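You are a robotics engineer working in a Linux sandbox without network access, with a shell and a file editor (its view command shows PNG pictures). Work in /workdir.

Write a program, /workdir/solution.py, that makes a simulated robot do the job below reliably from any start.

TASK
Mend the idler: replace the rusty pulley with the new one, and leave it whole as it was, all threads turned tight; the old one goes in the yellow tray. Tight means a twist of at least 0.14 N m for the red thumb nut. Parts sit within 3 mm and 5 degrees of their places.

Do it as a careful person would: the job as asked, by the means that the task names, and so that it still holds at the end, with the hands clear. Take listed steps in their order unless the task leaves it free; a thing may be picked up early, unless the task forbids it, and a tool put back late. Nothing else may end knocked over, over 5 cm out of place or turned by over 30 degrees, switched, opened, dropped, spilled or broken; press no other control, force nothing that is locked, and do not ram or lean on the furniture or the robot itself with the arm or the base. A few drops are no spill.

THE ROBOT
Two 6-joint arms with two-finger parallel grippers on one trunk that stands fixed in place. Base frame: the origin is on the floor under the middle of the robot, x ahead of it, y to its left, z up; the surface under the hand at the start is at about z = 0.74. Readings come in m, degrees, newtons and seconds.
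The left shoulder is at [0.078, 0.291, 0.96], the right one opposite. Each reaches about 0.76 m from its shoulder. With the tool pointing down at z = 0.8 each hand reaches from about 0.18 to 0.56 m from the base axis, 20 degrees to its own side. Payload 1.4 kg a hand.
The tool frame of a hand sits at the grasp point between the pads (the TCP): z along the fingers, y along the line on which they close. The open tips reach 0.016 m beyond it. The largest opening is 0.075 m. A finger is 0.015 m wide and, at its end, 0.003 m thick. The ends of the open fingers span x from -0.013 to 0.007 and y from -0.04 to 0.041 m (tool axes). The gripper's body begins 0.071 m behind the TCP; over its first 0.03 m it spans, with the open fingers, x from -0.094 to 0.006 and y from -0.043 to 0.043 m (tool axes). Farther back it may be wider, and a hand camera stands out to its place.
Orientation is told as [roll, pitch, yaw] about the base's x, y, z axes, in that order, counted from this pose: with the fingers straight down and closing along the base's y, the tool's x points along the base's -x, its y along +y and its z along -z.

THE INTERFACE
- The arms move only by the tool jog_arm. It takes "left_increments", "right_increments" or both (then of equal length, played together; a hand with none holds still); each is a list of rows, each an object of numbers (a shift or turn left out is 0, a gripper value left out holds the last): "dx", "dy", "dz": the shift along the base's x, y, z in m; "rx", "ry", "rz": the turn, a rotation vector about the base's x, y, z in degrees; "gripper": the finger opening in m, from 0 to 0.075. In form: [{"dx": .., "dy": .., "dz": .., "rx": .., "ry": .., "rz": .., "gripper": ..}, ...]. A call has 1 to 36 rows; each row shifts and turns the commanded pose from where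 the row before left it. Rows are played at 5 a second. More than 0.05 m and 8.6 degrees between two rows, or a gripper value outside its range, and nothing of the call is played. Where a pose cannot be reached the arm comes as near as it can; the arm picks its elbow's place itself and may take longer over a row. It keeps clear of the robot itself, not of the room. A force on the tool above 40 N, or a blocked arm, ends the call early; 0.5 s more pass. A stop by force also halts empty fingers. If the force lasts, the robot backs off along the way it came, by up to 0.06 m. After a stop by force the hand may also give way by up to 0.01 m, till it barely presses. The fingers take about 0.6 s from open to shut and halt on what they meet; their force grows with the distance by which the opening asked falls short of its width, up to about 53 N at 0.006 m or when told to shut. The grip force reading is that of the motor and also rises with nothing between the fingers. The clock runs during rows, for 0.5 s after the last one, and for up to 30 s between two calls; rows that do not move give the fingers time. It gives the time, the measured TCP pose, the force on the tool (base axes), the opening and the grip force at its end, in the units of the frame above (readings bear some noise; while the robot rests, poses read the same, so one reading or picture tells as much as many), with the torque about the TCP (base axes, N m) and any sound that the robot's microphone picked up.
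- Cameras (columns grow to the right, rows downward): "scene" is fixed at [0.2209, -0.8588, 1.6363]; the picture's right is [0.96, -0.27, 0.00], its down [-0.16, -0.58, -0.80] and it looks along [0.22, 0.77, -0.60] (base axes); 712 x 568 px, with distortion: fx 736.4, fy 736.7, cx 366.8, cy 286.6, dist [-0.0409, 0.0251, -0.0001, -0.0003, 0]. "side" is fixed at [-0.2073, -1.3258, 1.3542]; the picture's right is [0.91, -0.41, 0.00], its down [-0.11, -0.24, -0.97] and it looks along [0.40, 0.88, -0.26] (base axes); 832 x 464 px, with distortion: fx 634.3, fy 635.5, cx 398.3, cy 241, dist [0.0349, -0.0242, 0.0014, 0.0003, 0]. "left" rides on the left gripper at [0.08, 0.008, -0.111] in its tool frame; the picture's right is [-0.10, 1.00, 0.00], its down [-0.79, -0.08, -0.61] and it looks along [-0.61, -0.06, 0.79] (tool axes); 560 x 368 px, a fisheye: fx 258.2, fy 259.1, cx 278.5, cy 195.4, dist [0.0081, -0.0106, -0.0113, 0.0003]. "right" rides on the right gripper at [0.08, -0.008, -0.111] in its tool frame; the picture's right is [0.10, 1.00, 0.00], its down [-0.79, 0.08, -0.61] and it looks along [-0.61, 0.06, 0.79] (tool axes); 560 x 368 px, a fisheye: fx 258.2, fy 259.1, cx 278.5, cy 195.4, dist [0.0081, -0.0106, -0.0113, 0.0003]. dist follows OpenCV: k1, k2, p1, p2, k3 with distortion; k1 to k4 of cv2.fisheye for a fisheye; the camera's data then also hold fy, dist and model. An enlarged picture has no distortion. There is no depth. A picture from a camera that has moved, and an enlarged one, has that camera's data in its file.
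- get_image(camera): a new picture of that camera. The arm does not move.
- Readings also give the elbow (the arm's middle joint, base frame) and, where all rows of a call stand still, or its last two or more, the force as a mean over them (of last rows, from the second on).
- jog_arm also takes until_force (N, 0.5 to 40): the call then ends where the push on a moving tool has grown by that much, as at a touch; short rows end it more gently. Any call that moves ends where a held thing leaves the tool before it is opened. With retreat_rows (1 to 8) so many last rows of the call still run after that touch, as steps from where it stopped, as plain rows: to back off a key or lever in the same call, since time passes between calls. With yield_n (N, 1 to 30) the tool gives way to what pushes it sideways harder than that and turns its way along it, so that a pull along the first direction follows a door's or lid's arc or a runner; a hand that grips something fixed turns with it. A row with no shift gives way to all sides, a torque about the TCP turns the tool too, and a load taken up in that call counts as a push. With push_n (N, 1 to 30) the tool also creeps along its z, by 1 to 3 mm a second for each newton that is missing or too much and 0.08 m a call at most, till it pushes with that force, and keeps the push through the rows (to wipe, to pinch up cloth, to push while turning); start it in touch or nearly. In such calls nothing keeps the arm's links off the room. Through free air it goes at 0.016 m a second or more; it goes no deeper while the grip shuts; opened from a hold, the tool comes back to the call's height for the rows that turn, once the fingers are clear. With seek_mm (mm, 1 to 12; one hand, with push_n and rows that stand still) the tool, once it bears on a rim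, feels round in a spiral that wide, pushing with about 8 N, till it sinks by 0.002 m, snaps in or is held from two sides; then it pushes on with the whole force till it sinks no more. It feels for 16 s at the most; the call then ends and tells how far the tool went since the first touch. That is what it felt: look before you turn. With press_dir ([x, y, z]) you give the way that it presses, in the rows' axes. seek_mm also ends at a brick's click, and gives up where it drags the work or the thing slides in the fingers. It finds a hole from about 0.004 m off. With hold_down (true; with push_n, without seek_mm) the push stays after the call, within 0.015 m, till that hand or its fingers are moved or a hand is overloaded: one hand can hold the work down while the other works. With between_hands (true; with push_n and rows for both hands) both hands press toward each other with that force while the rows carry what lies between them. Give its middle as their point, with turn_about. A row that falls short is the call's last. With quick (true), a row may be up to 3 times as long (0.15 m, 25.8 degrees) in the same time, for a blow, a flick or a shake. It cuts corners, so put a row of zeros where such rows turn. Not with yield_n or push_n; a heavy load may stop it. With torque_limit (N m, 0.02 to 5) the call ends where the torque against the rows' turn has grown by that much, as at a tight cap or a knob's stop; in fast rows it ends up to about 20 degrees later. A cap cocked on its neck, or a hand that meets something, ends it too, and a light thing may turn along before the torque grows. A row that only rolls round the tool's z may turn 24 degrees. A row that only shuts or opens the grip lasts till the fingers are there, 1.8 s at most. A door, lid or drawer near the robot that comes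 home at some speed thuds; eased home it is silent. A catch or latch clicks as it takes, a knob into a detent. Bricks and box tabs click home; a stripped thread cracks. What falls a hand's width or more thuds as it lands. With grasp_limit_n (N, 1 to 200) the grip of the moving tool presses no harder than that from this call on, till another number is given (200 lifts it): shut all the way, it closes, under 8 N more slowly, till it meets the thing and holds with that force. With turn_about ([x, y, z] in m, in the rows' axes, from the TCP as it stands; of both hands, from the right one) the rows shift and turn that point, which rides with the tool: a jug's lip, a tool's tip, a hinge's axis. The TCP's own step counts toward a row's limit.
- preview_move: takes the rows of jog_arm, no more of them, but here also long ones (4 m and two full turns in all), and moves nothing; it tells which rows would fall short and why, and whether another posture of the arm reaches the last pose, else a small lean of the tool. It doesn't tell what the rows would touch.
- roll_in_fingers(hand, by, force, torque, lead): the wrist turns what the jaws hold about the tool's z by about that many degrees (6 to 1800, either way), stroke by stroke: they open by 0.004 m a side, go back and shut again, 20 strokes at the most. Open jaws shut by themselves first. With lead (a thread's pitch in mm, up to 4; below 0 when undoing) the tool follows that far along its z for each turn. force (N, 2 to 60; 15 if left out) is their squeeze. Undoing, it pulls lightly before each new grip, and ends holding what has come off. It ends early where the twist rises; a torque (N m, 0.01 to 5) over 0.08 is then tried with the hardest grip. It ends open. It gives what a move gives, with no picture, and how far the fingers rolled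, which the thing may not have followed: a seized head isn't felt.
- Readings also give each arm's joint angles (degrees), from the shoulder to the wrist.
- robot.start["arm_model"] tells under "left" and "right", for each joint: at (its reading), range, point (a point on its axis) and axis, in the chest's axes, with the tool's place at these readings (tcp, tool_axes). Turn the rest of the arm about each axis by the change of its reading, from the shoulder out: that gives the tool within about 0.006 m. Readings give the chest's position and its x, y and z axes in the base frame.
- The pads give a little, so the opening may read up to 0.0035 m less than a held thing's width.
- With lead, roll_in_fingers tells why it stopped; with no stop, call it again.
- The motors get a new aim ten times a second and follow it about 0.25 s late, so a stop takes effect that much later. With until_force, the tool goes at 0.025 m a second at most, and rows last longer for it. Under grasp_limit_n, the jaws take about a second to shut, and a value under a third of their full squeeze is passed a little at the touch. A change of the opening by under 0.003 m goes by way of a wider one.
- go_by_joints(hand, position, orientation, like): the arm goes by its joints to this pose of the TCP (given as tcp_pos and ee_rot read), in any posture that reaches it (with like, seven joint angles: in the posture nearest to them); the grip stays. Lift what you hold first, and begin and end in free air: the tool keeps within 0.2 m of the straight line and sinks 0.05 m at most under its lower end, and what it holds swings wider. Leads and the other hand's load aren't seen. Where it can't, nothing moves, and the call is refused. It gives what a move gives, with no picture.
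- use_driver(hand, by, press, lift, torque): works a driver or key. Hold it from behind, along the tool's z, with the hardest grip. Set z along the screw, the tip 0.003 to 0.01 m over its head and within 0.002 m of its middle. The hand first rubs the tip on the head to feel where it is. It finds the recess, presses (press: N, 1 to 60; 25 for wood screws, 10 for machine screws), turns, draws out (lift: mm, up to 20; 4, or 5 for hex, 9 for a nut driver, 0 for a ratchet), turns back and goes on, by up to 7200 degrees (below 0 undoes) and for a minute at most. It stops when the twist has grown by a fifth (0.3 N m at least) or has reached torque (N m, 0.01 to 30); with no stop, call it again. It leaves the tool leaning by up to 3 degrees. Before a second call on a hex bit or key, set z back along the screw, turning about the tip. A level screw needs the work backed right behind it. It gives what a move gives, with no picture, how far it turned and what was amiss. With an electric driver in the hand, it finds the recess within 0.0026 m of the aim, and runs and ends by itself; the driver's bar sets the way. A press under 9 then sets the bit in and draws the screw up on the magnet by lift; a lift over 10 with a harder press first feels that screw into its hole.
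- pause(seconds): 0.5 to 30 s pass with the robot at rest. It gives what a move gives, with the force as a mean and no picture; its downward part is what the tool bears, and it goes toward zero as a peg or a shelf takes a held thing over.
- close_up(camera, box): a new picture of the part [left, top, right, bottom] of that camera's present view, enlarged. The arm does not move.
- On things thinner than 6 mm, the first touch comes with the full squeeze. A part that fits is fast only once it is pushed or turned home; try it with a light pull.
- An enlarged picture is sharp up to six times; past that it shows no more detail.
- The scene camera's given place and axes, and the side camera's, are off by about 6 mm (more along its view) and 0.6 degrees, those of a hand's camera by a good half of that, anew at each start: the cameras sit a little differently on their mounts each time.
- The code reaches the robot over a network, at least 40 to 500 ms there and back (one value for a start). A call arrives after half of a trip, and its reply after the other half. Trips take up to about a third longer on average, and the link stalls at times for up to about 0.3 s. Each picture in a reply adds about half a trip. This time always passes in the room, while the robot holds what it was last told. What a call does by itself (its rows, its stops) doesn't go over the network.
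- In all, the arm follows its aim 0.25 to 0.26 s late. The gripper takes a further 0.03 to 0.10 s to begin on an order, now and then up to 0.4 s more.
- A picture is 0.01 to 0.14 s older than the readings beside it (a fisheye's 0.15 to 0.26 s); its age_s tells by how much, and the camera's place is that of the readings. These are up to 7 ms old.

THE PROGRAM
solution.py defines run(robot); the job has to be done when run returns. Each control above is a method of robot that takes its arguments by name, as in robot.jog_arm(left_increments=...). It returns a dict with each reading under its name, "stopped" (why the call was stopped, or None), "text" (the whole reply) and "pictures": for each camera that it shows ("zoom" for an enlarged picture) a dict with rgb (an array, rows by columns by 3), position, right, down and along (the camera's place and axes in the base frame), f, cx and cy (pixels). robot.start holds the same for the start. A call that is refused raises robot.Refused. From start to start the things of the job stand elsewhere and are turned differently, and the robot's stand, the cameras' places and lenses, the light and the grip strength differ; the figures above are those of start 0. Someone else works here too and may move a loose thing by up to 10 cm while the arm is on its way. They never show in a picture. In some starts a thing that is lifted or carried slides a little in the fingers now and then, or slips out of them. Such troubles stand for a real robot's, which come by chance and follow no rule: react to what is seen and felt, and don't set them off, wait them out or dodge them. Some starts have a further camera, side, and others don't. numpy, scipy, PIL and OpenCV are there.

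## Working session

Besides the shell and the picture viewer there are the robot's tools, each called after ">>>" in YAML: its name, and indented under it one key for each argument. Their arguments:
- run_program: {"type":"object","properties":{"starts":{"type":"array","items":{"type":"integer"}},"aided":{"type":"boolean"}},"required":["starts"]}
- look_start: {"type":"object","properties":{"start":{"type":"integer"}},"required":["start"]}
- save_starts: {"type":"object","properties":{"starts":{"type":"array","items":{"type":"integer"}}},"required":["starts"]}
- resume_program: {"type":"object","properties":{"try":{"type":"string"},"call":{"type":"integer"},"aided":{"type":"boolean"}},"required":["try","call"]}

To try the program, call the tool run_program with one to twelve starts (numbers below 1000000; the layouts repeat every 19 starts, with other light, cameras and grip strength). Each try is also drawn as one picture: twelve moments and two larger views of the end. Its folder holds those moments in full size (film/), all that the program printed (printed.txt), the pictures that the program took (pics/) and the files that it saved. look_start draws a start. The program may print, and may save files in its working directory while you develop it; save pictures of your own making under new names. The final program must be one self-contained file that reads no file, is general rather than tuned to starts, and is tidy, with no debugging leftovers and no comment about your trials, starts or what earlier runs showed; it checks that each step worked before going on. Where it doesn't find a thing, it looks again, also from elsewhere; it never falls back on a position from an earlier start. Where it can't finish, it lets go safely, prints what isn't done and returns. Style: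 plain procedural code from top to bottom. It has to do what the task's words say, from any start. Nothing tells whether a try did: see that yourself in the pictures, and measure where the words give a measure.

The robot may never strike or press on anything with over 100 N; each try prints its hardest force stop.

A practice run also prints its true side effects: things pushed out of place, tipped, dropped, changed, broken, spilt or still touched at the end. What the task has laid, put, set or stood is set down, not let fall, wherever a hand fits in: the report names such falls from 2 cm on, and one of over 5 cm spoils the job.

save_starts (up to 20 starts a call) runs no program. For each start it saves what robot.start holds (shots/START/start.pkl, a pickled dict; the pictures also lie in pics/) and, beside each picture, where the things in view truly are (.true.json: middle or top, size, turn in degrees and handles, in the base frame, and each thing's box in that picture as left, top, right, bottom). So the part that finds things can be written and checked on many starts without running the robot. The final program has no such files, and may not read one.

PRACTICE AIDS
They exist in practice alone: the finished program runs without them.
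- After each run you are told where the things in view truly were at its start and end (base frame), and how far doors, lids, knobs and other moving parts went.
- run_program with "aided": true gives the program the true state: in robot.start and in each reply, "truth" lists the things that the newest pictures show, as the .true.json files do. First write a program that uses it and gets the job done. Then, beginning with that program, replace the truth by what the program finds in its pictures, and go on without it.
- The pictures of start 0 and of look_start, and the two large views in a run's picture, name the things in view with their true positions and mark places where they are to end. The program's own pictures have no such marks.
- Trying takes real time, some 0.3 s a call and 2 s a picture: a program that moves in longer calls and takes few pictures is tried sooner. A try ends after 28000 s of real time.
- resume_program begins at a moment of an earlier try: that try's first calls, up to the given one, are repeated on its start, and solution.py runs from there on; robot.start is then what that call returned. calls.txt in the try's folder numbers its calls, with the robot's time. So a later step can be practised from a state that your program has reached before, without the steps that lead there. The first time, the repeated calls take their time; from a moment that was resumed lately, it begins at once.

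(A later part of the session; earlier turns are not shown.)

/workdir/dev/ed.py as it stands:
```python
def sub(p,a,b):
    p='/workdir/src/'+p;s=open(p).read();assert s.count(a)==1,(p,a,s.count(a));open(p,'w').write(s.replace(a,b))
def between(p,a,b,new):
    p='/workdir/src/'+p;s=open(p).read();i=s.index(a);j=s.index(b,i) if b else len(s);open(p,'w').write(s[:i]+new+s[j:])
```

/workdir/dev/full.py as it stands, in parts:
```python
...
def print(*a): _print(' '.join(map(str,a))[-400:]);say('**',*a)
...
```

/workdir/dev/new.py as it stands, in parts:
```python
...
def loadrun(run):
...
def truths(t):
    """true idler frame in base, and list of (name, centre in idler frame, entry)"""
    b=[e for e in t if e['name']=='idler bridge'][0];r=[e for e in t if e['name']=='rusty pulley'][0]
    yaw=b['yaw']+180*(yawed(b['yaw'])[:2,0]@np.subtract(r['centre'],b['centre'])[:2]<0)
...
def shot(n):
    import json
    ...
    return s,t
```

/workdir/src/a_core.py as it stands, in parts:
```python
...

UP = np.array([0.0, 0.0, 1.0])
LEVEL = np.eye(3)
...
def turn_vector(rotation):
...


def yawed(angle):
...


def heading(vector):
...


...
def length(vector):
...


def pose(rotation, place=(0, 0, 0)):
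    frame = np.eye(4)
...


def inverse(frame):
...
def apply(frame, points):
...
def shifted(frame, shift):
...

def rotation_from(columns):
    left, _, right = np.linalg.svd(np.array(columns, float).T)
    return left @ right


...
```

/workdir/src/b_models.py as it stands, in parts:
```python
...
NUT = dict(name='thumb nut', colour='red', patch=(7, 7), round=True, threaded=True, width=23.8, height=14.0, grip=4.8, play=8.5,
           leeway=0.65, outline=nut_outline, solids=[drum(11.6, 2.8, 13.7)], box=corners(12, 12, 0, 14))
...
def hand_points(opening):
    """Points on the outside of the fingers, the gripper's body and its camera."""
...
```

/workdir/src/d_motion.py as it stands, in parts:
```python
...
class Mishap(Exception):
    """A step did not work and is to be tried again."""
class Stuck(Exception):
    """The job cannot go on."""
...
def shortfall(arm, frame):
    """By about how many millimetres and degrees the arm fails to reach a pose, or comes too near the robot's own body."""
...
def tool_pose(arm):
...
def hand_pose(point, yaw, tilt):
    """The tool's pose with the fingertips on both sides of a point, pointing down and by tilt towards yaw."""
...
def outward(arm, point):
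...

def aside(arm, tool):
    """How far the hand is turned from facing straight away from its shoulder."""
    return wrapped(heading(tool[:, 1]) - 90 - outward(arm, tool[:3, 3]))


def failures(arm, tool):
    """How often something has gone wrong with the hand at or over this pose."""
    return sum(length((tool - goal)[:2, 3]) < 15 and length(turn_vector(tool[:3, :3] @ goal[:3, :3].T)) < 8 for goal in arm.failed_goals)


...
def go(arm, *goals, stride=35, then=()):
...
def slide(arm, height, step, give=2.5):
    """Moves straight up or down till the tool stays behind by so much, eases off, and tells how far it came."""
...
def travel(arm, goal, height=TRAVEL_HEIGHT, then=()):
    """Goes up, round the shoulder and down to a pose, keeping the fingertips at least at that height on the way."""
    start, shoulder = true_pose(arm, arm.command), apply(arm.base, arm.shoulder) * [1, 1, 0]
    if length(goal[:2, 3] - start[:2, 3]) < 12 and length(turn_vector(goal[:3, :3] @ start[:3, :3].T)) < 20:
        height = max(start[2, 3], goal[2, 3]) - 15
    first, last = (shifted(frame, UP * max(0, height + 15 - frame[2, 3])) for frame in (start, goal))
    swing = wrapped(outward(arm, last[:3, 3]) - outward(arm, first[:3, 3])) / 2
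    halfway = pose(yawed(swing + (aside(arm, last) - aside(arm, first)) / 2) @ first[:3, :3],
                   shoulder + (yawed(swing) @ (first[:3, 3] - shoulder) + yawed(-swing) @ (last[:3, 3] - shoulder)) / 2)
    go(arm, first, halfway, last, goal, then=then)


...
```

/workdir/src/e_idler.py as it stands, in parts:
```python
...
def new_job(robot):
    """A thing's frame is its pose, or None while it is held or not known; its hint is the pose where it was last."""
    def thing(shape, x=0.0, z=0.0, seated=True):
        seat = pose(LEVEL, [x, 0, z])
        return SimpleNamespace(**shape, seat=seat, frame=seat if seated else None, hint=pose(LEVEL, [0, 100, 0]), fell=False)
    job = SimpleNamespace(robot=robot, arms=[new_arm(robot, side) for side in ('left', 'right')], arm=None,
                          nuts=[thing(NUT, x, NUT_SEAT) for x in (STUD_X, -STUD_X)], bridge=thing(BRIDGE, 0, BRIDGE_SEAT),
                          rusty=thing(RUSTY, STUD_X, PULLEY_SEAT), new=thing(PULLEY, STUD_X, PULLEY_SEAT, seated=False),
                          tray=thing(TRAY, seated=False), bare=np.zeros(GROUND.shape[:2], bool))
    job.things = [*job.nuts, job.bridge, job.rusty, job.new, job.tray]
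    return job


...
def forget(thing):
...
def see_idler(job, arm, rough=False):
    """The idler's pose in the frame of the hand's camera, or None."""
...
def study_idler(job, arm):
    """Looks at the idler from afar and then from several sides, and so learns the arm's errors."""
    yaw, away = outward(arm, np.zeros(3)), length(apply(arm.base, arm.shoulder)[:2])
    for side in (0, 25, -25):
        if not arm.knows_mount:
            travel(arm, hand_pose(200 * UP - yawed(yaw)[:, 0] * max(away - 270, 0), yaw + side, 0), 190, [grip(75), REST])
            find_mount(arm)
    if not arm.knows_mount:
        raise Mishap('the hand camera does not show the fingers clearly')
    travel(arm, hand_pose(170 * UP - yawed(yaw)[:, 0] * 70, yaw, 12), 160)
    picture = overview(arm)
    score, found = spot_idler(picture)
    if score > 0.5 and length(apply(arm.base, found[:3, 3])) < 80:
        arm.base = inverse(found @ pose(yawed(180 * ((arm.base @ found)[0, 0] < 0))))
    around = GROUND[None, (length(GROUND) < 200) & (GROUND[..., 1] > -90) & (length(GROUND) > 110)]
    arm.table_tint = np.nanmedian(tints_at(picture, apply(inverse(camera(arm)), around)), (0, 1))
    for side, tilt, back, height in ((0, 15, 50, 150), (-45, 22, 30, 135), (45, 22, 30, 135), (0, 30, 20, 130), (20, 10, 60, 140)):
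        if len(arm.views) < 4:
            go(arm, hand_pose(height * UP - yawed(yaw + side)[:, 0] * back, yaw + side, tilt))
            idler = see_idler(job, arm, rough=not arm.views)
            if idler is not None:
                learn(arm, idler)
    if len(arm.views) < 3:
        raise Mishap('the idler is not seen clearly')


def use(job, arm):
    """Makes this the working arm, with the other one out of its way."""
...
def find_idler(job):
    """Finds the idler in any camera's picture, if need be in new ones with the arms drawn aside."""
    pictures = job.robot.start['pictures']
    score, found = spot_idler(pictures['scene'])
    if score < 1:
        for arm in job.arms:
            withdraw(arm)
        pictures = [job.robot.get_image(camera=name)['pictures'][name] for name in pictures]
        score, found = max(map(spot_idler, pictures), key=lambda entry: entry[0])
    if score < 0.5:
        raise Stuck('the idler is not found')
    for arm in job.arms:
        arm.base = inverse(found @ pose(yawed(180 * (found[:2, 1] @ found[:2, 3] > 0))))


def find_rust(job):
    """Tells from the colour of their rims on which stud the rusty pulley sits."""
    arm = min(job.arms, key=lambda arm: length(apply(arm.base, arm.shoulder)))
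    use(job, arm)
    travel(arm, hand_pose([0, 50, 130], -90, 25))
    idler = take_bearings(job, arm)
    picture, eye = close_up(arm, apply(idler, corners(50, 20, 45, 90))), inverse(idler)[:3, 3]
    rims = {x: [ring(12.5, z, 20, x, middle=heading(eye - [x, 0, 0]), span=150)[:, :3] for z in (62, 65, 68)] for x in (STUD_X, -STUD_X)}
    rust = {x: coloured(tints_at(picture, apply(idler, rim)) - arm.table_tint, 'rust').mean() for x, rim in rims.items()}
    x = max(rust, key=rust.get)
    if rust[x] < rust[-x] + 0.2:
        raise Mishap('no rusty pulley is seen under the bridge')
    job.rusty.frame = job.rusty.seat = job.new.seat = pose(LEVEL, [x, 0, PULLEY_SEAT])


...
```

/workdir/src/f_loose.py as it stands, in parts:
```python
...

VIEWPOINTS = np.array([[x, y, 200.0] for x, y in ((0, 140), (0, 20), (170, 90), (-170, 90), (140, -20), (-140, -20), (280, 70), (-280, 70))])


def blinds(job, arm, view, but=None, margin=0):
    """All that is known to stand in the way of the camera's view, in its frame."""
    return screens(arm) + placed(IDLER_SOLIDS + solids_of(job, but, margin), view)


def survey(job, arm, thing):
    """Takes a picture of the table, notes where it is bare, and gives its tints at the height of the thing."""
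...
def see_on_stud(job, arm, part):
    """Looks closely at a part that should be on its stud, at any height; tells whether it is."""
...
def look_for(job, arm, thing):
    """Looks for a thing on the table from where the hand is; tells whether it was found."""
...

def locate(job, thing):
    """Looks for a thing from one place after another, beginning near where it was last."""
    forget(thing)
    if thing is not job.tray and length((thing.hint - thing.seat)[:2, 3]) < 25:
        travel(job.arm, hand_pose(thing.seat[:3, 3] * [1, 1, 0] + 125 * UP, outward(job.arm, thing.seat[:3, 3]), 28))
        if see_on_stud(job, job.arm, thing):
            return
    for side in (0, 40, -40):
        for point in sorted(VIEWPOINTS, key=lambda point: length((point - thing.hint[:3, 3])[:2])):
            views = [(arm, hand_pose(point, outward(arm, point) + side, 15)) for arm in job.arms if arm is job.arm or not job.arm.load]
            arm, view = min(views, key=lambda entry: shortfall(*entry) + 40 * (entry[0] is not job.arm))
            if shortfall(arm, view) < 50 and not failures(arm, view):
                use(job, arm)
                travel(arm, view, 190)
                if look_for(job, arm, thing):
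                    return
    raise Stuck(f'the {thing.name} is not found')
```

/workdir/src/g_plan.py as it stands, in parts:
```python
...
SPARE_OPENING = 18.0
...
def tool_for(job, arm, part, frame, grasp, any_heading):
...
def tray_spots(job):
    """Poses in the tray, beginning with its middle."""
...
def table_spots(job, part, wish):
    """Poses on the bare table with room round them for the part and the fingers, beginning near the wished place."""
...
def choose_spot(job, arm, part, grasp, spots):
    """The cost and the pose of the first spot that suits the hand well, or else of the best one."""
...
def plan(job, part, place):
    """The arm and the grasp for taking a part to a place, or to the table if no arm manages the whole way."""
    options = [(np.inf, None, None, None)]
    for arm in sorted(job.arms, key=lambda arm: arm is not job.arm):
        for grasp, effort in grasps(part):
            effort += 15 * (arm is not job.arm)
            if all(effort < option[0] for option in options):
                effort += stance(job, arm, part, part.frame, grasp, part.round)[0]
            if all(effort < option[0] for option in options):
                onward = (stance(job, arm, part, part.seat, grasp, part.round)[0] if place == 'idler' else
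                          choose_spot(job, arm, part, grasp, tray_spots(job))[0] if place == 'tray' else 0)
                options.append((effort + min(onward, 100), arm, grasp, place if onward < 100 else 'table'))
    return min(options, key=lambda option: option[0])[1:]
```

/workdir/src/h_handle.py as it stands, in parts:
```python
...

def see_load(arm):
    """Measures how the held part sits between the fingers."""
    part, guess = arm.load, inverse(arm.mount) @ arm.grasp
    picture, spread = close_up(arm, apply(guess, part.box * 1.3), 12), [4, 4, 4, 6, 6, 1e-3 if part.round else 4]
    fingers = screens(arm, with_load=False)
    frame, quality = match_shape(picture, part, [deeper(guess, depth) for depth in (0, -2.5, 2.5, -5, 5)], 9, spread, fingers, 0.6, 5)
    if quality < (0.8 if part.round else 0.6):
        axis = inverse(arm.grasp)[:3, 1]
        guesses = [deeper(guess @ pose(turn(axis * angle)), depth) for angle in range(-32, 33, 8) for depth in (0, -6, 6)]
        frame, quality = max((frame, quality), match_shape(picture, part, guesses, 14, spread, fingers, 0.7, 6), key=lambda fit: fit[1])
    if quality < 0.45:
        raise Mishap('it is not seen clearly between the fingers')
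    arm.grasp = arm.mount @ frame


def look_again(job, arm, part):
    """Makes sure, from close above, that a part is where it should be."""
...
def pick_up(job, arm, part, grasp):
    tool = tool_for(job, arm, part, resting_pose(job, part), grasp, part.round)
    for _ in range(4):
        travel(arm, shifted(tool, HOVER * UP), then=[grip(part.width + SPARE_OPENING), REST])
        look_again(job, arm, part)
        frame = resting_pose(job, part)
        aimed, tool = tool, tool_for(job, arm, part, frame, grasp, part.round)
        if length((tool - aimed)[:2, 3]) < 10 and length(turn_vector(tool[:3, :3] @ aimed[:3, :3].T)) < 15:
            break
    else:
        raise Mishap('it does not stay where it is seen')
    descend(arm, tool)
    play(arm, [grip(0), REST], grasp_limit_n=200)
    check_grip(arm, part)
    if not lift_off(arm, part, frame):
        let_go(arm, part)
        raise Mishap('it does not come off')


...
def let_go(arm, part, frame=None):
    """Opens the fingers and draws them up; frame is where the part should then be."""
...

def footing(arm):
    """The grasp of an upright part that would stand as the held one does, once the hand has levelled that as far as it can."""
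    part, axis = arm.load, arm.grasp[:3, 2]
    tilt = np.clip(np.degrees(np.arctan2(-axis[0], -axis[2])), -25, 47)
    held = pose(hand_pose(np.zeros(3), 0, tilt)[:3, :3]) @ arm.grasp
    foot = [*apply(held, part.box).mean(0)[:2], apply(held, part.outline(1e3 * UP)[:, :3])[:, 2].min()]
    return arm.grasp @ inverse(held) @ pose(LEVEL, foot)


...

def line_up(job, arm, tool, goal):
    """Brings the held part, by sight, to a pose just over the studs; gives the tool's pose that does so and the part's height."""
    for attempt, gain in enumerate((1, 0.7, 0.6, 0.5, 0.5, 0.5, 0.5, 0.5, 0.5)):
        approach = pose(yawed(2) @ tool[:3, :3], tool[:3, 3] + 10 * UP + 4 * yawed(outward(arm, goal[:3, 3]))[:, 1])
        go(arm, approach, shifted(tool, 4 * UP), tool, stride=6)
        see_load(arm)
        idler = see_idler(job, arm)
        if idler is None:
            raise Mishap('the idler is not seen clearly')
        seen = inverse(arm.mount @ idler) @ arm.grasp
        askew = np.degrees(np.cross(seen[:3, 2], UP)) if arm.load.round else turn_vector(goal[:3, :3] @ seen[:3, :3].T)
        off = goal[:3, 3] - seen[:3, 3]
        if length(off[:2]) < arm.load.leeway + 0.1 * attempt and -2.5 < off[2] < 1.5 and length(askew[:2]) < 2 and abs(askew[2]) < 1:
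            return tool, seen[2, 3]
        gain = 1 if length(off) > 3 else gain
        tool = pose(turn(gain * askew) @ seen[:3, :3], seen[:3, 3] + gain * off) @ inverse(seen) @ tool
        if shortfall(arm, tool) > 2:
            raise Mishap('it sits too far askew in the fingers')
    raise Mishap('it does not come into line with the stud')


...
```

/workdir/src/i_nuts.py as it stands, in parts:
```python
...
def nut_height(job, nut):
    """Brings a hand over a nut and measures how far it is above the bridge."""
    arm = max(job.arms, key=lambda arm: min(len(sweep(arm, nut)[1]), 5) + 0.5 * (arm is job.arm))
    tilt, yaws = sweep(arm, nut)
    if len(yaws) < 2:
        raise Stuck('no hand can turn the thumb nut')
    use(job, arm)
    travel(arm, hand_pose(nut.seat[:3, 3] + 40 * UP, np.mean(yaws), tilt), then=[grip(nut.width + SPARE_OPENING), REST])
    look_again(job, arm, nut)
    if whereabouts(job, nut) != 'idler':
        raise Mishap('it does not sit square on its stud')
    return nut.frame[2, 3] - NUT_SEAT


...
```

```bash
cd /workdir; cat > dev/k1.py <<'E'
exec(open('/workdir/dev/new.py').read())
L,P=loadrun('/workdir/runs/018_start40')
m=[e for e in L if e['kind']=='match' and e['held']][-1]
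g=m['mount']@m['T']
arm=SimpleNamespace(load=SimpleNamespace(**NUT),grasp=g)
for G in (g,footing(arm)):
    print('lowest finger point over the foot',apply(inverse(G),hand_points(40))[:,2].min())
E
python3 dev/k1.py
python3 - <<'E'
exec(open('/workdir/dev/new.py').read())
for n in range(19):
    s,t=shot(n);I=truths(t);Ii=inverse(I)
    f=lambda name:[apply(Ii,np.multiply(e['centre'],1000))[:2].round() for e in t if e['name']==name]
    print(n,I[:2,3].round(),'L %.0f R %.0f'%(length(I[:2,3]-[78,291]),length(I[:2,3]-[78,-291])),'tray',f('yellow tray')[:1],'new',[p for p in f('pulley') if length(p)>50][:1])
E
```

```text
lowest finger point over the foot 2.816329279951848
lowest finger point over the foot 0.11913775879662936
0 [478.  50.] L 467 R 526 tray [array([200.,  40.])] new [array([ 28., 139.])]
1 [478.  50.] L 467 R 526 tray [array([200.,  40.])] new [array([ 73., -78.])]
2 [478. -50.] L 526 R 467 tray [array([200.,  40.])] new [array([-81.,  90.])]
3 [478.  50.] L 467 R 526 tray [array([200.,  40.])] new [array([-153.,  116.])]
4 [ 478. -100.] L 559 R 443 tray [array([200.,  40.])] new [array([-173.,   90.])]
5 [478. -50.] L 526 R 467 tray [array([200.,  40.])] new [array([-126.,   50.])]
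6 [478.  50.] L 467 R 526 tray [array([200.,  40.])] new [array([ 63., 110.])]
7 [478. 100.] L 443 R 559 tray [array([200.,  40.])] new [array([-144.,   49.])]
8 [528. 100.] L 489 R 596 tray [array([200.,  40.])] new [array([ 26., 182.])]
9 [478.  50.] L 467 R 526 tray [array([200.,  40.])] new [array([  20., -129.])]
10 [478.   0.] L 495 R 495 tray [array([200.,  40.])] new [array([ -3., 142.])]
11 [478. -50.] L 526 R 467 tray [array([ -9., 119.])] new [array([-153.,  -31.])]
12 [478. -50.] L 526 R 467 tray [array([200.,  40.])] new [array([ 20., 124.])]
13 [478.   0.] L 495 R 495 tray [array([200.,  40.])] new [array([-190.,   10.])]
14 [409. 267.] L 332 R 649 tray [array([200.,  40.])] new [array([-19., -73.])]
15 [478. -50.] L 526 R 467 tray [array([200.,  40.])] new [array([142., -38.])]
16 [478.  50.] L 467 R 526 tray [array([-33., 112.])] new [array([-74., -94.])]
17 [ 478. -100.] L 559 R 443 tray [array([200.,  40.])] new [array([-187.,    3.])]
18 [ 478. -100.] L 559 R 443 tray [array([200.,  40.])] new [array([-46., -76.])]
```

```bash
cd /workdir; cat > dev/k2.py <<'E'
exec(open('/workdir/dev/ed.py').read())
between('f_loose.py','VIEWPOINTS =','\n\ndef blinds',"""VIEWPOINTS = np.array([[0, 140, 0], [0, 20, 0], [170, 90, 0], [-170, 90, 0], [140, -20, 0], [-140, -20, 0]])
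""")
between('f_loose.py','def locate(',None,'''def overlooking(arm, point, side):
    """The tool's pose from which the hand's camera overlooks the table round a point."""
    foot, yaw = apply(arm.base, arm.shoulder) * [1, 1, 0], outward(arm, point)
    reach = np.clip(length(point - foot), 205, 400)
    return hand_pose(foot + yawed(yaw)[:, 0] * reach + 200 * UP, yaw + side, (reach - 205) / 10)


def viewpoints(job, near):
    """The arms and poses from which to look over the table, beginning near a point."""
    for side in (0, 40, -40):
        for point in sorted(VIEWPOINTS, key=lambda point: length(point - near)):
            arm = min(job.workers, key=lambda arm: distance_from(arm, point) + 150 * (arm is not job.arm))
            arm = job.arm if job.arm.load else arm
            view = overlooking(arm, point, side)
            if shortfall(arm, view) < 50 and not failures(arm, view):
                yield arm, view


def locate(job, thing):
    """Looks for a thing from one place after another, beginning near where it was last."""
    forget(thing)
    if thing is not job.tray and length((thing.hint - thing.seat)[:2, 3]) < 25:
        travel(job.arm, hand_pose(thing.seat[:3, 3] * [1, 1, 0] + 125 * UP, outward(job.arm, thing.seat[:3, 3]), 28))
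        if see_on_stud(job, job.arm, thing):
            return
    for arm, view in viewpoints(job, thing.hint[:3, 3]):
        use(job, arm)
        travel(arm, view, 190)
        if look_for(job, arm, thing):
            return
    raise Stuck(f'the {thing.name} is not found')


''')
sub('d_motion.py','''def aside(arm''','''def distance_from(arm, point):
    return length((point - apply(arm.base, arm.shoulder))[:2])


def aside(arm''')
sub('e_idler.py',"yaw, away = outward(arm, np.zeros(3)), length(apply(arm.base, arm.shoulder)[:2])","yaw, away = outward(arm, ORIGIN), distance_from(arm, ORIGIN)")
sub('a_core.py',"UP = np.array","ORIGIN = np.zeros(3)\nUP = np.array")
sub('e_idler.py','''@ found[:2, 3] > 0))))
''','''@ found[:2, 3] > 0))))
    near, far = sorted(job.arms, key=lambda arm: distance_from(arm, ORIGIN))
    job.workers = [near, far] if distance_from(far, ORIGIN) < 580 else [near]
''')
sub('e_idler.py',"arm = min(job.arms, key=lambda arm: length(apply(arm.base, arm.shoulder)))","arm = job.workers[0]")
sub('e_idler.py',"for side in ('left', 'right')], arm=None,","for side in ('left', 'right')], workers=[], arm=None,")
sub('g_plan.py',"for arm in sorted(job.arms, key","for arm in sorted(job.workers, key")
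sub('i_nuts.py',"arm = max(job.arms, key","arm = max(job.workers, key")
between('h_handle.py','def footing(','def line_up','''def footing(arm, least_tilt):
    """The grasp of an upright part that would stand as the held one does, once the hand has levelled that as far as it may."""
    part, axis = arm.load, arm.grasp[:3, 2]
    hand = pose(hand_pose(ORIGIN, 0, np.clip(np.degrees(np.arctan2(-axis[0], -axis[2])), least_tilt, 47))[:3, :3])
    box, fingers = apply(hand @ arm.grasp, part.box), apply(hand, hand_points(part.width + SPARE_OPENING))
    return inverse(hand) @ pose(LEVEL, [*box.mean(0)[:2], min(box[:, 2].min(), fingers[:, 2].min() - 1)])


def landing(job, arm, place, wish):
    """A spot for the held part in the tray or on the table, and the tool's pose for it; looks round if none is known."""
    views = viewpoints(job, wish)
    while True:
        spots = tray_spots(job) if place == 'tray' else table_spots(job, arm.load, wish)
        for grasp in (footing(arm, least_tilt) for least_tilt in (-25, 5, 20)):
            spot = choose_spot(job, arm, arm.load, grasp, spots)[1]
            if spot is not None:
                return spot, tool_for(job, arm, arm.load, spot, grasp, True)
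        _, view = next(views, (arm, None))
        if view is None or place == 'tray':
            raise Mishap(f'no free spot is seen for the {arm.load.name}')
        travel(arm, view, 190)
        survey(job, arm, arm.load)


def set_down(job, arm, place):
    """Sets the held part down in the tray or on a free spot of the table."""
    part = arm.load
    spot, tool = landing(job, arm, place, part.seat[:3, 3] * [2.5, 0, 0] + [0, 90, 0])
    for _ in range(4):
        travel(arm, shifted(tool, 110 * UP))
        if place == 'table':
            survey(job, arm, part)
        elif not look_for(job, arm, job.tray):
            locate(job, job.tray)
        see_load(arm)
        spot, tool = landing(job, arm, place, spot[:3, 3])
        if close_to(tool, arm.goal, 25, 30):
            break
    travel(arm, shifted(tool, 60 * UP))
    go(arm, shifted(tool, 8 * UP), stride=12)
    if slide(arm, -25, 2.5) < -22.5:
        raise Mishap('the table is not felt')
    frame, part.fell = tool_pose(arm) @ arm.grasp, False
    let_go(arm, part, pose(yawed(heading(frame[:, 0])), [*frame[:2, 3], spot[2, 3]]))
    look_again(job, arm, part)


''')
sub('a_core.py','def rotation_from','''def close_to(frame, other, distance, angle):
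    """Whether two poses, whatever their heights, differ by less than this."""
    return length((frame - other)[:2, 3]) < distance and length(turn_vector(frame[:3, :3] @ other[:3, :3].T)) < angle


def rotation_from''')
sub('d_motion.py',"sum(length((tool - goal)[:2, 3]) < 15 and length(turn_vector(tool[:3, :3] @ goal[:3, :3].T)) < 8 for goal","sum(close_to(tool, goal, 15, 8) for goal")
sub('d_motion.py',"if length(goal[:2, 3] - start[:2, 3]) < 12 and length(turn_vector(goal[:3, :3] @ start[:3, :3].T)) < 20:","if close_to(goal, start, 12, 20):")
sub('h_handle.py',"if length((tool - aimed)[:2, 3]) < 10 and length(turn_vector(tool[:3, :3] @ aimed[:3, :3].T)) < 15:","if close_to(tool, aimed, 10, 15):")
sub('h_handle.py','''    """Measures how the held part sits between the fingers."""''','''    """Measures how the held part sits between the fingers; tells whether it is seen clearly."""''')
sub('h_handle.py','''    if quality < 0.45:
        raise Mishap('it is not seen clearly between the fingers')
    arm.grasp = arm.mount @ frame
''','''    if quality > 0.45:
        arm.grasp = arm.mount @ frame
    return quality > 0.45
''')
sub('h_handle.py','''        see_load(arm)
        idler = see_idler(job, arm)
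        if idler is None:
            raise Mishap('the idler is not seen clearly')
''','''        if not see_load(arm):
            raise Mishap('it is not seen clearly between the fingers')
        idler = see_idler(job, arm)
        if idler is None:
            raise Mishap('the idler is not seen clearly')
''')
E
python3 dev/k2.py; dev/mk.sh dev/full.py; tail -c 300 src/f_loose.py; dev/lg.sh 018_start54 0 600 "fit\|see_part" | head -150
```

```text
at[:3, 3]), 28))
        if see_on_stud(job, job.arm, thing):
            return
    for arm, view in viewpoints(job, thing.hint[:3, 3]):
        use(job, arm)
        travel(arm, view, 190)
        if look_for(job, arm, thing):
            return
    raise Stuck(f'the {thing.name} is not found')


c0 t0 ===== find the idler
c0 t0 ===== find the rusty pulley
c16 t26 ===== find the tray
c16 t26 > locate yellow tray
c18 t30 likely_places yellow tray = <[-39. 111. -0.] y-30 l0.0>
c18 t30 ===== find the new pulley
c18 t30 > locate new pulley
c20 t33 likely_places new pulley = <[ 249. -156. 0.] y0 l0.0>
c23 t36 likely_places new pulley = <[-75. -96. -0.] y0 l0.0> <[-147. -222. -0.] y0 l0.0> <[ 252. -162. 0.] y0 l0.0>
c24 t36 ===== take the first nut off
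c27 t41 nut_height thumb nut = -0.28
c27 t41 > spin thumb nut 9.18
c60 t134 slide ((13.055555555555557), 5.5) {'give': 5} came 2.2 z 89.4 F [ 3.9 -2.9 0.5] w 22.3
c65 t144 slide ((12.666666666666671), 5.5) {'give': 5} came 1.9 z 89.4 F [ 6.2 -5. 1.4] w 22.5
c70 t155 slide ((12.277777777777771), 5.5) {'give': 5} came 10.2 z 99.4 F [ 0.8 -0.5 -1.3] w 22.3
c71 t156 > set_down left table
c71 t156 choose_spot thumb nut = 0.07 <[75. 81. 0.] y0 l0.0>
c74 t160 choose_spot thumb nut = 0.07 <[75. 81. 0.] y0 l0.0>
c81 t172 slide (-22, 2.5) {} came -5.7 z -0.4 F [ 0.4 -1.6 6.5] w 22.3
c84 t175 ===== take the second nut off
c87 t179 nut_height thumb nut = -0.20
c87 t179 > spin thumb nut 9.10
c120 t271 slide ((13.055555555555557), 5.5) {'give': 5} came 1.8 z 89.2 F [ 5.8 -4.3 1.4] w 22.6
c125 t281 slide ((12.666666666666671), 5.5) {'give': 5} came 1.7 z 89.2 F [ 7.3 -5.8 2.5] w 22.7
c130 t291 slide ((12.277777777777771), 5.5) {'give': 5} came 10.8 z 100.1 F [-2.7 3.3 0.3] w 23.0
c131 t293 > set_down left table
c131 t293 choose_spot thumb nut = 0.18 <[-132. 54. -0.] y0 l0.0>
c134 t297 choose_spot thumb nut = 0.17 <[-132. 54. -0.] y0 l0.0>
c141 t308 slide (-22, 2.5) {} came -5.7 z 0.4 F [ 0.9 -2.3 4.6] w 22.9
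c144 t311 ===== take the bridge off
c144 t311 plan bridge table = left <[ 4.7 0. 18.3] y-0 l158.0> table
c144 t311 > pick_up left bridge
c155 t330 slide ((27.5), 5.5) {'give': 5} came 28.7 z 102.7 F [-1.8 1.3 -1.2] w 16.8
c156 t332 > set_down left table
c156 t332 choose_spot bridge = 0.14 <[-180. 141. -0.] y0 l0.0>
c159 t335 choose_spot bridge = 0.14 <[-180. 141. -0.] y0 l0.0>
c168 t349 slide (-22, 2.5) {} came -10.2 z 1.9 F [ 1. -1.5 4.2] w 16.8
c171 t352 ===== put the rusty pulley in the tray
c171 t352 choose_spot rusty pulley = 8.22 <[-42.8 101.7 4. ] y-33 l0.0>
c171 t352 choose_spot rusty pulley = 8.31 <[-42.8 101.7 4. ] y-33 l0.0>
c171 t352 choose_spot rusty pulley = 8.15 <[-42.8 101.7 4. ] y-33 l0.0>
c171 t352 choose_spot rusty pulley = 8.35 <[-42.8 101.7 4. ] y-33 l0.0>
c171 t352 choose_spot rusty pulley = 8.47 <[-42.8 101.7 4. ] y-33 l0.0>
c171 t352 plan rusty pulley tray = left <[ 4.9 0. 18.9] y180 l158.0> tray
c171 t352 > pick_up left rusty pulley
c185 t375 slide ((41.5), 5.5) {'give': 5} came 36.8 z 96.8 F [ 0.7 -1. -3. ] w 26.5
c186 t376 > set_down left tray
c186 t376 choose_spot rusty pulley = 9.02 <[-42.8 101.7 4. ] y-33 l0.0>
c188 t379 likely_places yellow tray = <[-42. 105. -0.] y-36 l0.0>
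c189 t379 choose_spot rusty pulley = 8.53 <[-40.7 99. 4. ] y-33 l0.0>
c196 t391 slide (-22, 2.5) {} came -7.1 z 4.5 F [ 0.7 -1.3 5.7] w 26.5
c199 t394 ===== put the new pulley on
c199 t394 plan new pulley idler = left <[ 6.7 0. 19.2] y180 l140.0> idler
c199 t394 > pick_up left new pulley
c205 t406 > put_on left
c207 t408 > line_up left <[ 34.3 4.7 119.5] y48 l140.6>
c218 t421 slide ((-7.6039005849598595), 4) {} came -6.6 z 90.7 F [-0.6 -0.1 1.7] w 26.2
c227 t434 slide ((-35.04329089834934), 4) {'give': 3.5} came -32.2 z 58.5 F [-3.4 3.1 12.9] w 26.2
c231 t437 ===== put the bridge on
c231 t437 plan bridge idler = left <[ 4.7 0. 18.3] y-0 l158.0> idler
c231 t437 > pick_up left bridge
c237 t449 > put_on left
c239 t453 > line_up left <[ -0.4 -0.2 117.5] y0 l158.8>
c248 t464 slide ((-8.010975458198914), 4) {} came -8.1 z 88.1 F [ 1.4 -1. 0.4] w 16.9
c253 t471 slide ((-19.930754067964926), 4) {'give': 3.5} came -17.0 z 71.1 F [ 4.7 -1.5 8.1] w 16.9
c257 t475 ===== screw the first nut tight
c257 t475 plan thumb nut idler = left <[ 5.1 0. 19.2] y180 l158.0> idler
c257 t475 > pick_up left thumb nut
c263 t488 > put_on left
c265 t492 > line_up left <[ 32.3 0.7 118.6] y11 l158.2>
c276 t504 slide ((-6.6265041032268925), 4) {} came -5.8 z 89.5 F [-0.4 -0.3 0.9] w 22.3
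c279 t508 slide ((-11.834314712785812), 3) {'give': 2.5} came -2.4 z 87.9 F [-2.2 1.2 2.5] w 22.3
c286 t516 nut_height thumb nut = 5.96
c286 t516 > spin thumb nut -2.50
c306 t572 nut_height thumb nut = 3.37
c306 t572 > spin thumb nut -1.47
c320 t609 nut_height thumb nut = 1.66
c320 t609 > tighten thumb nut
c381 t699 tighten thumb nut = True
c384 t703 nut_height thumb nut = -0.12
c384 t703 ===== screw the second nut tight
c384 t703 plan thumb nut idler = left <[ 5.1 0. 19.2] y180 l158.0> idler
c384 t703 > pick_up left thumb nut
c390 t715 > put_on left
c392 t717 > line_up left <[-28.7 0.3 119.3] y12 l158.3>
c401 t728 slide ((-8.344206117006777), 4) {} came -7.5 z 89.5 F [0.7 1. 0.8] w 22.9
c404 t731 slide ((-11.860455765792565), 3) {'give': 2.5} came -2.5 z 87.6 F [-3.3 2. 4.7] w 22.9
c411 t739 nut_height thumb nut = 5.70
c411 t739 > spin thumb nut -2.50
c431 t795 nut_height thumb nut = 3.09
c431 t795 > spin thumb nut -1.19
c445 t832 nut_height thumb nut = 1.58
c445 t832 > tighten thumb nut
c508 t924 tighten thumb nut = True
c511 t928 nut_height thumb nut = -0.27
c511 t928 ===== see that the rusty pulley is in the tray
c511 t928 > locate yellow tray
c513 t932 likely_places yellow tray = <[-39. 111. -0.] y-30 l0.0>
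c513 t932 > locate rusty pulley
c515 t935 likely_places rusty pulley = <[-42. 99. -0.] y0 l0.0>
c516 t935 ** The idler is mended.
c517 t939 ** cpu 39 s, pics 88
```

>>> run_program:
  starts: [52,51,40,55,48,47,56,41]
  aided: true

```text
start 52: the program ran to its end; ended at 1092 s after 544 calls; force stops 0; side effects: none; picture: runs/019_start52/film.png
truly, at the start (base frame, m): pulley middle [0.474, 0.305, 0.747], turned -103.0 degrees; brass spacer middle [0.387, 0.288, 0.793], turned -45.0 degrees; pulley middle [0.43, 0.246, 0.793], turned -45.0 degrees; brass spacer middle [0.43, 0.246, 0.807], turned -45.0 degrees; idler bridge middle [0.409, 0.267, 0.819], turned -45.0 degrees; red thumb nut middle [0.387, 0.288, 0.83], turned -45.0 degrees; red thumb nut middle [0.43, 0.246, 0.83], turned -45.0 degrees; rusty pulley middle [0.387, 0.289, 0.807], turned -45.0 degrees; yellow tray top [0.239, 0.38, 0.744], turned -45.0 degrees; yellow tray middle [0.239, 0.38, 0.752], turned -45.0 degrees; leaflet middle [0.518, 0.54, 0.873], turned -35.0 degrees
truly, at the end (base frame, m): pulley middle [0.388, 0.288, 0.807], turned -103.0 degrees; brass spacer middle [0.388, 0.289, 0.793], turned -45.0 degrees; pulley middle [0.43, 0.246, 0.793], turned -45.0 degrees; brass spacer middle [0.43, 0.246, 0.807], turned -45.0 degrees; idler bridge middle [0.409, 0.267, 0.819], turned -45.0 degrees; red thumb nut middle [0.387, 0.288, 0.83], turned -43.0 degrees; red thumb nut middle [0.43, 0.246, 0.83], turned -68.0 degrees; rusty pulley middle [0.253, 0.368, 0.751], turned -105.0 degrees; yellow tray top [0.24, 0.38, 0.744], turned -45.0 degrees; yellow tray middle [0.24, 0.38, 0.752], turned -45.0 degrees; leaflet middle [0.518, 0.54, 0.873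], turned -35.0 degrees
put the new pulley on: it is not where it should be
The idler is mended.
cpu 51 s, pics 91

start 51: the program ran to its end; ended at 987 s after 609 calls; force stops 0; side effects: none; picture: runs/019_start51/film.png
truly, at the start (base frame, m): pulley middle [0.468, -0.19, 0.747], turned -95.0 degrees; brass spacer middle [0.478, 0.03, 0.793], turned -90.0 degrees; pulley middle [0.478, -0.03, 0.793], turned -90.0 degrees; brass spacer middle [0.478, -0.03, 0.807], turned -90.0 degrees; idler bridge middle [0.478, 0.0, 0.819], turned -90.0 degrees; red thumb nut middle [0.478, 0.03, 0.83], turned -90.0 degrees; red thumb nut middle [0.478, -0.03, 0.83], turned -90.0 degrees; rusty pulley middle [0.478, 0.03, 0.807], turned -90.0 degrees; yellow tray top [0.438, 0.2, 0.744], turned -90.0 degrees; yellow tray middle [0.438, 0.2, 0.752], turned -90.0 degrees; leaflet middle [0.681, 0.023, 0.873], turned -89.0 degrees
truly, at the end (base frame, m): pulley middle [0.478, 0.029, 0.807], turned -107.0 degrees; brass spacer middle [0.478, 0.03, 0.793], turned -90.0 degrees; pulley middle [0.478, -0.03, 0.793], turned -90.0 degrees; brass spacer middle [0.478, -0.03, 0.807], turned -90.0 degrees; idler bridge middle [0.477, 0.0, 0.819], turned -90.0 degrees; red thumb nut middle [0.478, 0.03, 0.83], turned -140.0 degrees; red thumb nut middle [0.478, -0.03, 0.83], turned -134.0 degrees; rusty pulley middle [0.426, 0.199, 0.751], turned -66.0 degrees; yellow tray top [0.439, 0.2, 0.744], turned -90.0 degrees; yellow tray middle [0.439, 0.2, 0.752], turned -90.0 degrees
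The idler is mended.
cpu 38 s, pics 102

start 40: the program ran to its end; ended at 1064 s after 529 calls; force stops 0; side effects: none; picture: runs/019_start40/film.png
truly, at the start (base frame, m): pulley middle [0.388, -0.131, 0.747], turned -104.0 degrees; brass spacer middle [0.478, -0.02, 0.793], turned -90.0 degrees; pulley middle [0.478, -0.08, 0.793], turned -90.0 degrees; brass spacer middle [0.478, -0.08, 0.807], turned -90.0 degrees; idler bridge middle [0.478, -0.05, 0.819], turned -90.0 degrees; red thumb nut middle [0.478, -0.02, 0.83], turned -90.0 degrees; red thumb nut middle [0.478, -0.08, 0.83], turned -90.0 degrees; rusty pulley middle [0.478, -0.02, 0.807], turned -90.0 degrees; yellow tray top [0.438, 0.15, 0.744], turned -90.0 degrees; yellow tray middle [0.438, 0.15, 0.752], turned -90.0 degrees
truly, at the end (base frame, m): pulley middle [0.478, -0.02, 0.807], turned -92.0 degrees; pulley middle [0.478, -0.08, 0.793], turned -90.0 degrees; brass spacer middle [0.478, -0.08, 0.807], turned -90.0 degrees; idler bridge middle [0.478, -0.05, 0.819], turned -90.0 degrees; red thumb nut middle [0.478, -0.02, 0.83], turned -41.0 degrees; red thumb nut middle [0.478, -0.08, 0.831], turned -30.0 degrees; rusty pulley middle [0.438, 0.132, 0.751], turned -76.0 degrees; yellow tray top [0.438, 0.15, 0.744], turned -90.0 degrees; yellow tray middle [0.438, 0.15, 0.752], turned -90.0 degrees
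The idler is mended.
cpu 37 s, pics 94

start 55: the program ran to its end; ended at 893 s after 529 calls; force stops 0; side effects: none; picture: runs/019_start55/film.png
truly, at the start (base frame, m): pulley middle [0.475, -0.287, 0.747], turned 22.0 degrees; brass spacer middle [0.478, -0.07, 0.793], turned -90.0 degrees; pulley middle [0.478, -0.13, 0.793], turned -90.0 degrees; brass spacer middle [0.478, -0.13, 0.807], turned -90.0 degrees; idler bridge middle [0.478, -0.1, 0.819], turned -90.0 degrees; red thumb nut middle [0.478, -0.07, 0.83], turned -90.0 degrees; red thumb nut middle [0.478, -0.13, 0.83], turned -90.0 degrees; rusty pulley middle [0.478, -0.07, 0.807], turned -90.0 degrees; yellow tray top [0.438, 0.1, 0.744], turned -90.0 degrees; yellow tray middle [0.438, 0.1, 0.752], turned -90.0 degrees
truly, at the end (base frame, m): pulley middle [0.478, -0.07, 0.807], turned 58.0 degrees; brass spacer middle [0.478, -0.07, 0.793], turned -90.0 degrees; pulley middle [0.478, -0.13, 0.793], turned -90.0 degrees; brass spacer middle [0.478, -0.13, 0.807], turned -90.0 degrees; idler bridge middle [0.478, -0.101, 0.819], turned -90.0 degrees; red thumb nut middle [0.478, -0.07, 0.83], turned -24.0 degrees; red thumb nut middle [0.478, -0.13, 0.83], turned -33.0 degrees; rusty pulley middle [0.441, 0.105, 0.751], turned -92.0 degrees; yellow tray top [0.439, 0.1, 0.744], turned -90.0 degrees; yellow tray middle [0.439, 0.1, 0.752], turned -90.0 degrees
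screw the second nut tight: it is not where it should be
The idler is mended.
cpu 35 s, pics 91

start 48: the program ran to its end; ended at 940 s after 553 calls; force stops 0; side effects: none; picture: runs/019_start48/film.png
truly, at the start (base frame, m): pulley middle [0.336, -0.003, 0.747], turned -154.0 degrees; brass spacer middle [0.478, 0.03, 0.793], turned -90.0 degrees; pulley middle [0.478, -0.03, 0.793], turned -90.0 degrees; brass spacer middle [0.478, -0.03, 0.807], turned -90.0 degrees; idler bridge middle [0.478, 0.0, 0.819], turned -90.0 degrees; red thumb nut middle [0.478, 0.03, 0.83], turned -90.0 degrees; red thumb nut middle [0.478, -0.03, 0.83], turned -90.0 degrees; rusty pulley middle [0.478, 0.03, 0.807], turned -90.0 degrees; yellow tray top [0.438, 0.2, 0.744], turned -90.0 degrees; yellow tray middle [0.438, 0.2, 0.752], turned -90.0 degrees
truly, at the end (base frame, m): pulley middle [0.478, 0.029, 0.807], turned -143.0 degrees; brass spacer middle [0.478, 0.03, 0.793], turned -90.0 degrees; pulley middle [0.478, -0.03, 0.793], turned -90.0 degrees; brass spacer middle [0.478, -0.03, 0.807], turned -90.0 degrees; idler bridge middle [0.478, 0.0, 0.819], turned -90.0 degrees; red thumb nut middle [0.478, 0.03, 0.83], turned -55.0 degrees; red thumb nut middle [0.478, -0.03, 0.831], turned -81.0 degrees; rusty pulley middle [0.427, 0.2, 0.751], turned -66.0 degrees; yellow tray top [0.439, 0.2, 0.744], turned -90.0 degrees; yellow tray middle [0.439, 0.2, 0.752], turned -90.0 degrees
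put the bridge on: it is not where it should be
The idler is mended.
cpu 40 s, pics 104

start 47: the program ran to its end; ended at 997 s after 520 calls; force stops 0; side effects: none; picture: runs/019_start47/film.png
truly, at the start (base frame, m): pulley middle [0.607, 0.07, 0.747], turned -104.0 degrees; brass spacer middle [0.478, 0.08, 0.793], turned -90.0 degrees; pulley middle [0.478, 0.02, 0.793], turned -90.0 degrees; brass spacer middle [0.478, 0.02, 0.807], turned -90.0 degrees; idler bridge middle [0.478, 0.05, 0.819], turned -90.0 degrees; red thumb nut middle [0.478, 0.08, 0.83], turned -90.0 degrees; red thumb nut middle [0.478, 0.02, 0.83], turned -90.0 degrees; rusty pulley middle [0.478, 0.08, 0.807], turned -90.0 degrees; yellow tray top [0.438, 0.25, 0.744], turned -90.0 degrees; yellow tray middle [0.438, 0.25, 0.752], turned -90.0 degrees
truly, at the end (base frame, m): pulley middle [0.478, 0.079, 0.807], turned -103.0 degrees; brass spacer middle [0.478, 0.08, 0.793], turned -90.0 degrees; pulley middle [0.478, 0.02, 0.793], turned -90.0 degrees; brass spacer middle [0.478, 0.02, 0.807], turned -90.0 degrees; idler bridge middle [0.478, 0.049, 0.819], turned -90.0 degrees; red thumb nut middle [0.478, 0.08, 0.83], turned -115.0 degrees; red thumb nut middle [0.478, 0.02, 0.83], turned -126.0 degrees; rusty pulley middle [0.439, 0.249, 0.751], turned -56.0 degrees; yellow tray top [0.438, 0.25, 0.744], turned -90.0 degrees; yellow tray middle [0.438, 0.25, 0.752], turned -90.0 degrees
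The idler is mended.
cpu 31 s, pics 86

start 56: the program ran to its end; ended at 848 s after 540 calls; force stops 0; side effects: none; picture: runs/019_start56/film.png
truly, at the start (base frame, m): pulley middle [0.554, -0.146, 0.747], turned 69.0 degrees; brass spacer middle [0.478, -0.07, 0.793], turned -90.0 degrees; pulley middle [0.478, -0.13, 0.793], turned -90.0 degrees; brass spacer middle [0.478, -0.13, 0.807], turned -90.0 degrees; idler bridge middle [0.478, -0.1, 0.819], turned -90.0 degrees; red thumb nut middle [0.478, -0.07, 0.83], turned -90.0 degrees; red thumb nut middle [0.478, -0.13, 0.83], turned -90.0 degrees; rusty pulley middle [0.478, -0.07, 0.807], turned -90.0 degrees; yellow tray top [0.438, 0.1, 0.744], turned -90.0 degrees; yellow tray middle [0.438, 0.1, 0.752], turned -90.0 degrees
truly, at the end (base frame, m): pulley middle [0.478, -0.07, 0.807], turned 94.0 degrees; brass spacer middle [0.478, -0.07, 0.793], turned -90.0 degrees; pulley middle [0.478, -0.13, 0.793], turned -90.0 degrees; brass spacer middle [0.478, -0.13, 0.807], turned -90.0 degrees; idler bridge middle [0.478, -0.1, 0.819], turned -90.0 degrees; red thumb nut middle [0.478, -0.07, 0.83], turned -30.0 degrees; red thumb nut middle [0.478, -0.13, 0.83], turned -58.0 degrees; rusty pulley middle [0.441, 0.101, 0.751], turned -89.0 degrees; yellow tray top [0.439, 0.1, 0.744], turned -90.0 degrees; yellow tray middle [0.439, 0.1, 0.752], turned -90.0 degrees
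The idler is mended.
cpu 32 s, pics 98

start 41: the program ran to its end; ended at 907 s after 548 calls; force stops 0; side effects: none; picture: runs/019_start41/film.png
truly, at the start (base frame, m): pulley middle [0.362, -0.103, 0.747], turned -129.0 degrees; pulley middle [0.478, 0.02, 0.793], turned -90.0 degrees; brass spacer middle [0.478, 0.02, 0.807], turned -90.0 degrees; idler bridge middle [0.478, 0.05, 0.819], turned -90.0 degrees; red thumb nut middle [0.478, 0.08, 0.83], turned -90.0 degrees; red thumb nut middle [0.478, 0.02, 0.83], turned -90.0 degrees; rusty pulley middle [0.478, 0.08, 0.807], turned -90.0 degrees; yellow tray top [0.438, 0.25, 0.744], turned -90.0 degrees; yellow tray middle [0.438, 0.25, 0.752], turned -90.0 degrees; leaflet middle [0.704, 0.047, 0.873], turned -103.0 degrees
truly, at the end (base frame, m): pulley middle [0.478, 0.079, 0.807], turned -117.0 degrees; pulley middle [0.478, 0.02, 0.793], turned -90.0 degrees; brass spacer middle [0.478, 0.02, 0.807], turned -90.0 degrees; idler bridge middle [0.477, 0.05, 0.819], turned -90.0 degrees; red thumb nut middle [0.478, 0.08, 0.831], turned -109.0 degrees; red thumb nut middle [0.478, 0.02, 0.83], turned -143.0 degrees; rusty pulley middle [0.448, 0.251, 0.751], turned -52.0 degrees; yellow tray top [0.439, 0.25, 0.744], turned -90.0 degrees; yellow tray middle [0.439, 0.25, 0.752], turned -90.0 degrees
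screw the second nut tight: it is not where it should be
The idler is mended.
cpu 40 s, pics 109
```

```bash
cd /workdir; ls runs/019_start40 | grep -v "^p[0-9]"; python3 - <<'E'
exec(open('/workdir/dev/new.py').read())
L,P=loadrun('/workdir/runs/019_start40')
t=[e for e in L if 'truth' in e.get('r',{}) and e['r']['truth']][-3]['r']['truth']
for e in t: print(e)
E
for s in 40 48 41; do echo == $s; grep -B9 -A6 "tighten thumb nut = " runs/019_start$s/dev.txt | grep "twist_at\|nut_height" | awk '{printf "%s ", ($3=="twist_at")? $4":"$6 : "H="$NF"\n"}'; done
```

```text
calls.txt
dev.txt
film
film.png
log.pkl
pics
printed.txt
solution.py
state00.pkl
state01.pkl
state02.pkl
state03.pkl
state04.pkl
state05.pkl
state06.pkl
state07.pkl
state08.pkl
state09.pkl
state10.pkl
state11.pkl
state12.pkl
{'name': 'pulley', 'centre': [0.478, -0.02, 0.807], 'size': [0.028, 0.028, 0.014], 'yaw': -92.0, 'tilt': 0, 'foot_top_z': [0.8, 0.814]}
{'name': 'brass spacer', 'centre': [0.478, -0.02, 0.793], 'size': [0.013, 0.013, 0.014], 'yaw': -90.0, 'tilt': 0, 'foot_top_z': [0.786, 0.8]}
{'name': 'pulley', 'centre': [0.478, -0.08, 0.793], 'size': [0.028, 0.028, 0.014], 'yaw': -90.0, 'tilt': 0, 'foot_top_z': [0.786, 0.8]}
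{'name': 'brass spacer', 'centre': [0.478, -0.08, 0.807], 'size': [0.013, 0.013, 0.014], 'yaw': -90.0, 'tilt': 0, 'foot_top_z': [0.8, 0.814]}
{'name': 'idler bridge', 'centre': [0.478, -0.05, 0.819], 'size': [0.081, 0.021, 0.009], 'yaw': -90.0, 'tilt': 0, 'foot_top_z': [0.814, 0.823]}
{'name': 'red thumb nut', 'centre': [0.478, -0.02, 0.83], 'size': [0.024, 0.024, 0.014], 'yaw': -41.0, 'tilt': 0, 'foot_top_z': [0.823, 0.837]}
{'name': 'red thumb nut', 'centre': [0.478, -0.08, 0.831], 'size': [0.024, 0.024, 0.014], 'yaw': -30.0, 'tilt': 0, 'foot_top_z': [0.824, 0.838]}
{'name': 'rusty pulley', 'centre': [0.438, 0.132, 0.751], 'size': [0.028, 0.028, 0.014], 'yaw': -76.0, 'tilt': 0, 'foot_top_z': [0.744, 0.758]}
{'name': 'yellow tray', 'top': [0.438, 0.15, 0.744], 'size': [0.104, 0.084], 'yaw': -90.0}
{'name': 'yellow tray', 'centre': [0.438, 0.15, 0.752], 'size': [0.11, 0.09, 0.025], 'yaw': -90.0, 'tilt': 0, 'foot_top_z': [0.74, 0.765]}
{'name': 'leaflet', 'centre': [0.68, 0.011, 0.873], 'size': [0.42, 0.193, 0.265], 'yaw': -79.0, 'tilt': 0, 'foot_top_z': [0.74, 1.005]}
== 40
-125.91:0.07 6.09:0.01 -5.91:0.05 -25.91:0.06 -45.91:0.21 6.09:0.20 -5.91:0.14 -25.91:0.27 6.09:0.41 H=0.06
 -72.04:0.01 -92.04:0.01 -112.04:0.02 -132.04:0.06 -0.04:0.08 -12.04:0.02 -32.04:0.14 -52.04:0.28 -0.04:0.22 H=0.19
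 == 48
-82.44:0.04 -102.44:0.02 -122.44:0.04 9.56:0.05 -2.44:0.02 -22.44:0.04 -42.44:0.07 -62.44:0.25 9.56:0.33 H=-0.05
 -67.76:0.04 -87.76:0.06 -107.76:0.03 -127.76:-0.02 4.24:0.03 -7.76:0.01 -27.76:0.09 -47.76:0.19 4.24:0.34 H=-0.18
 == 41
-127.23:0.03 -147.23:0.03 -167.23:0.04 -187.23:0.01 -55.23:0.01 -67.23:0.04 -87.23:0.03 -107.23:0.31 -55.23:0.29 H=0.10
 -193.34:-0.08 -61.34:0.00 -73.34:0.05 -93.34:0.07 -113.34:0.18 -133.34:0.28 -61.34:0.23 -73.34:0.38 -61.34:0.27 H=-0.15
 
```

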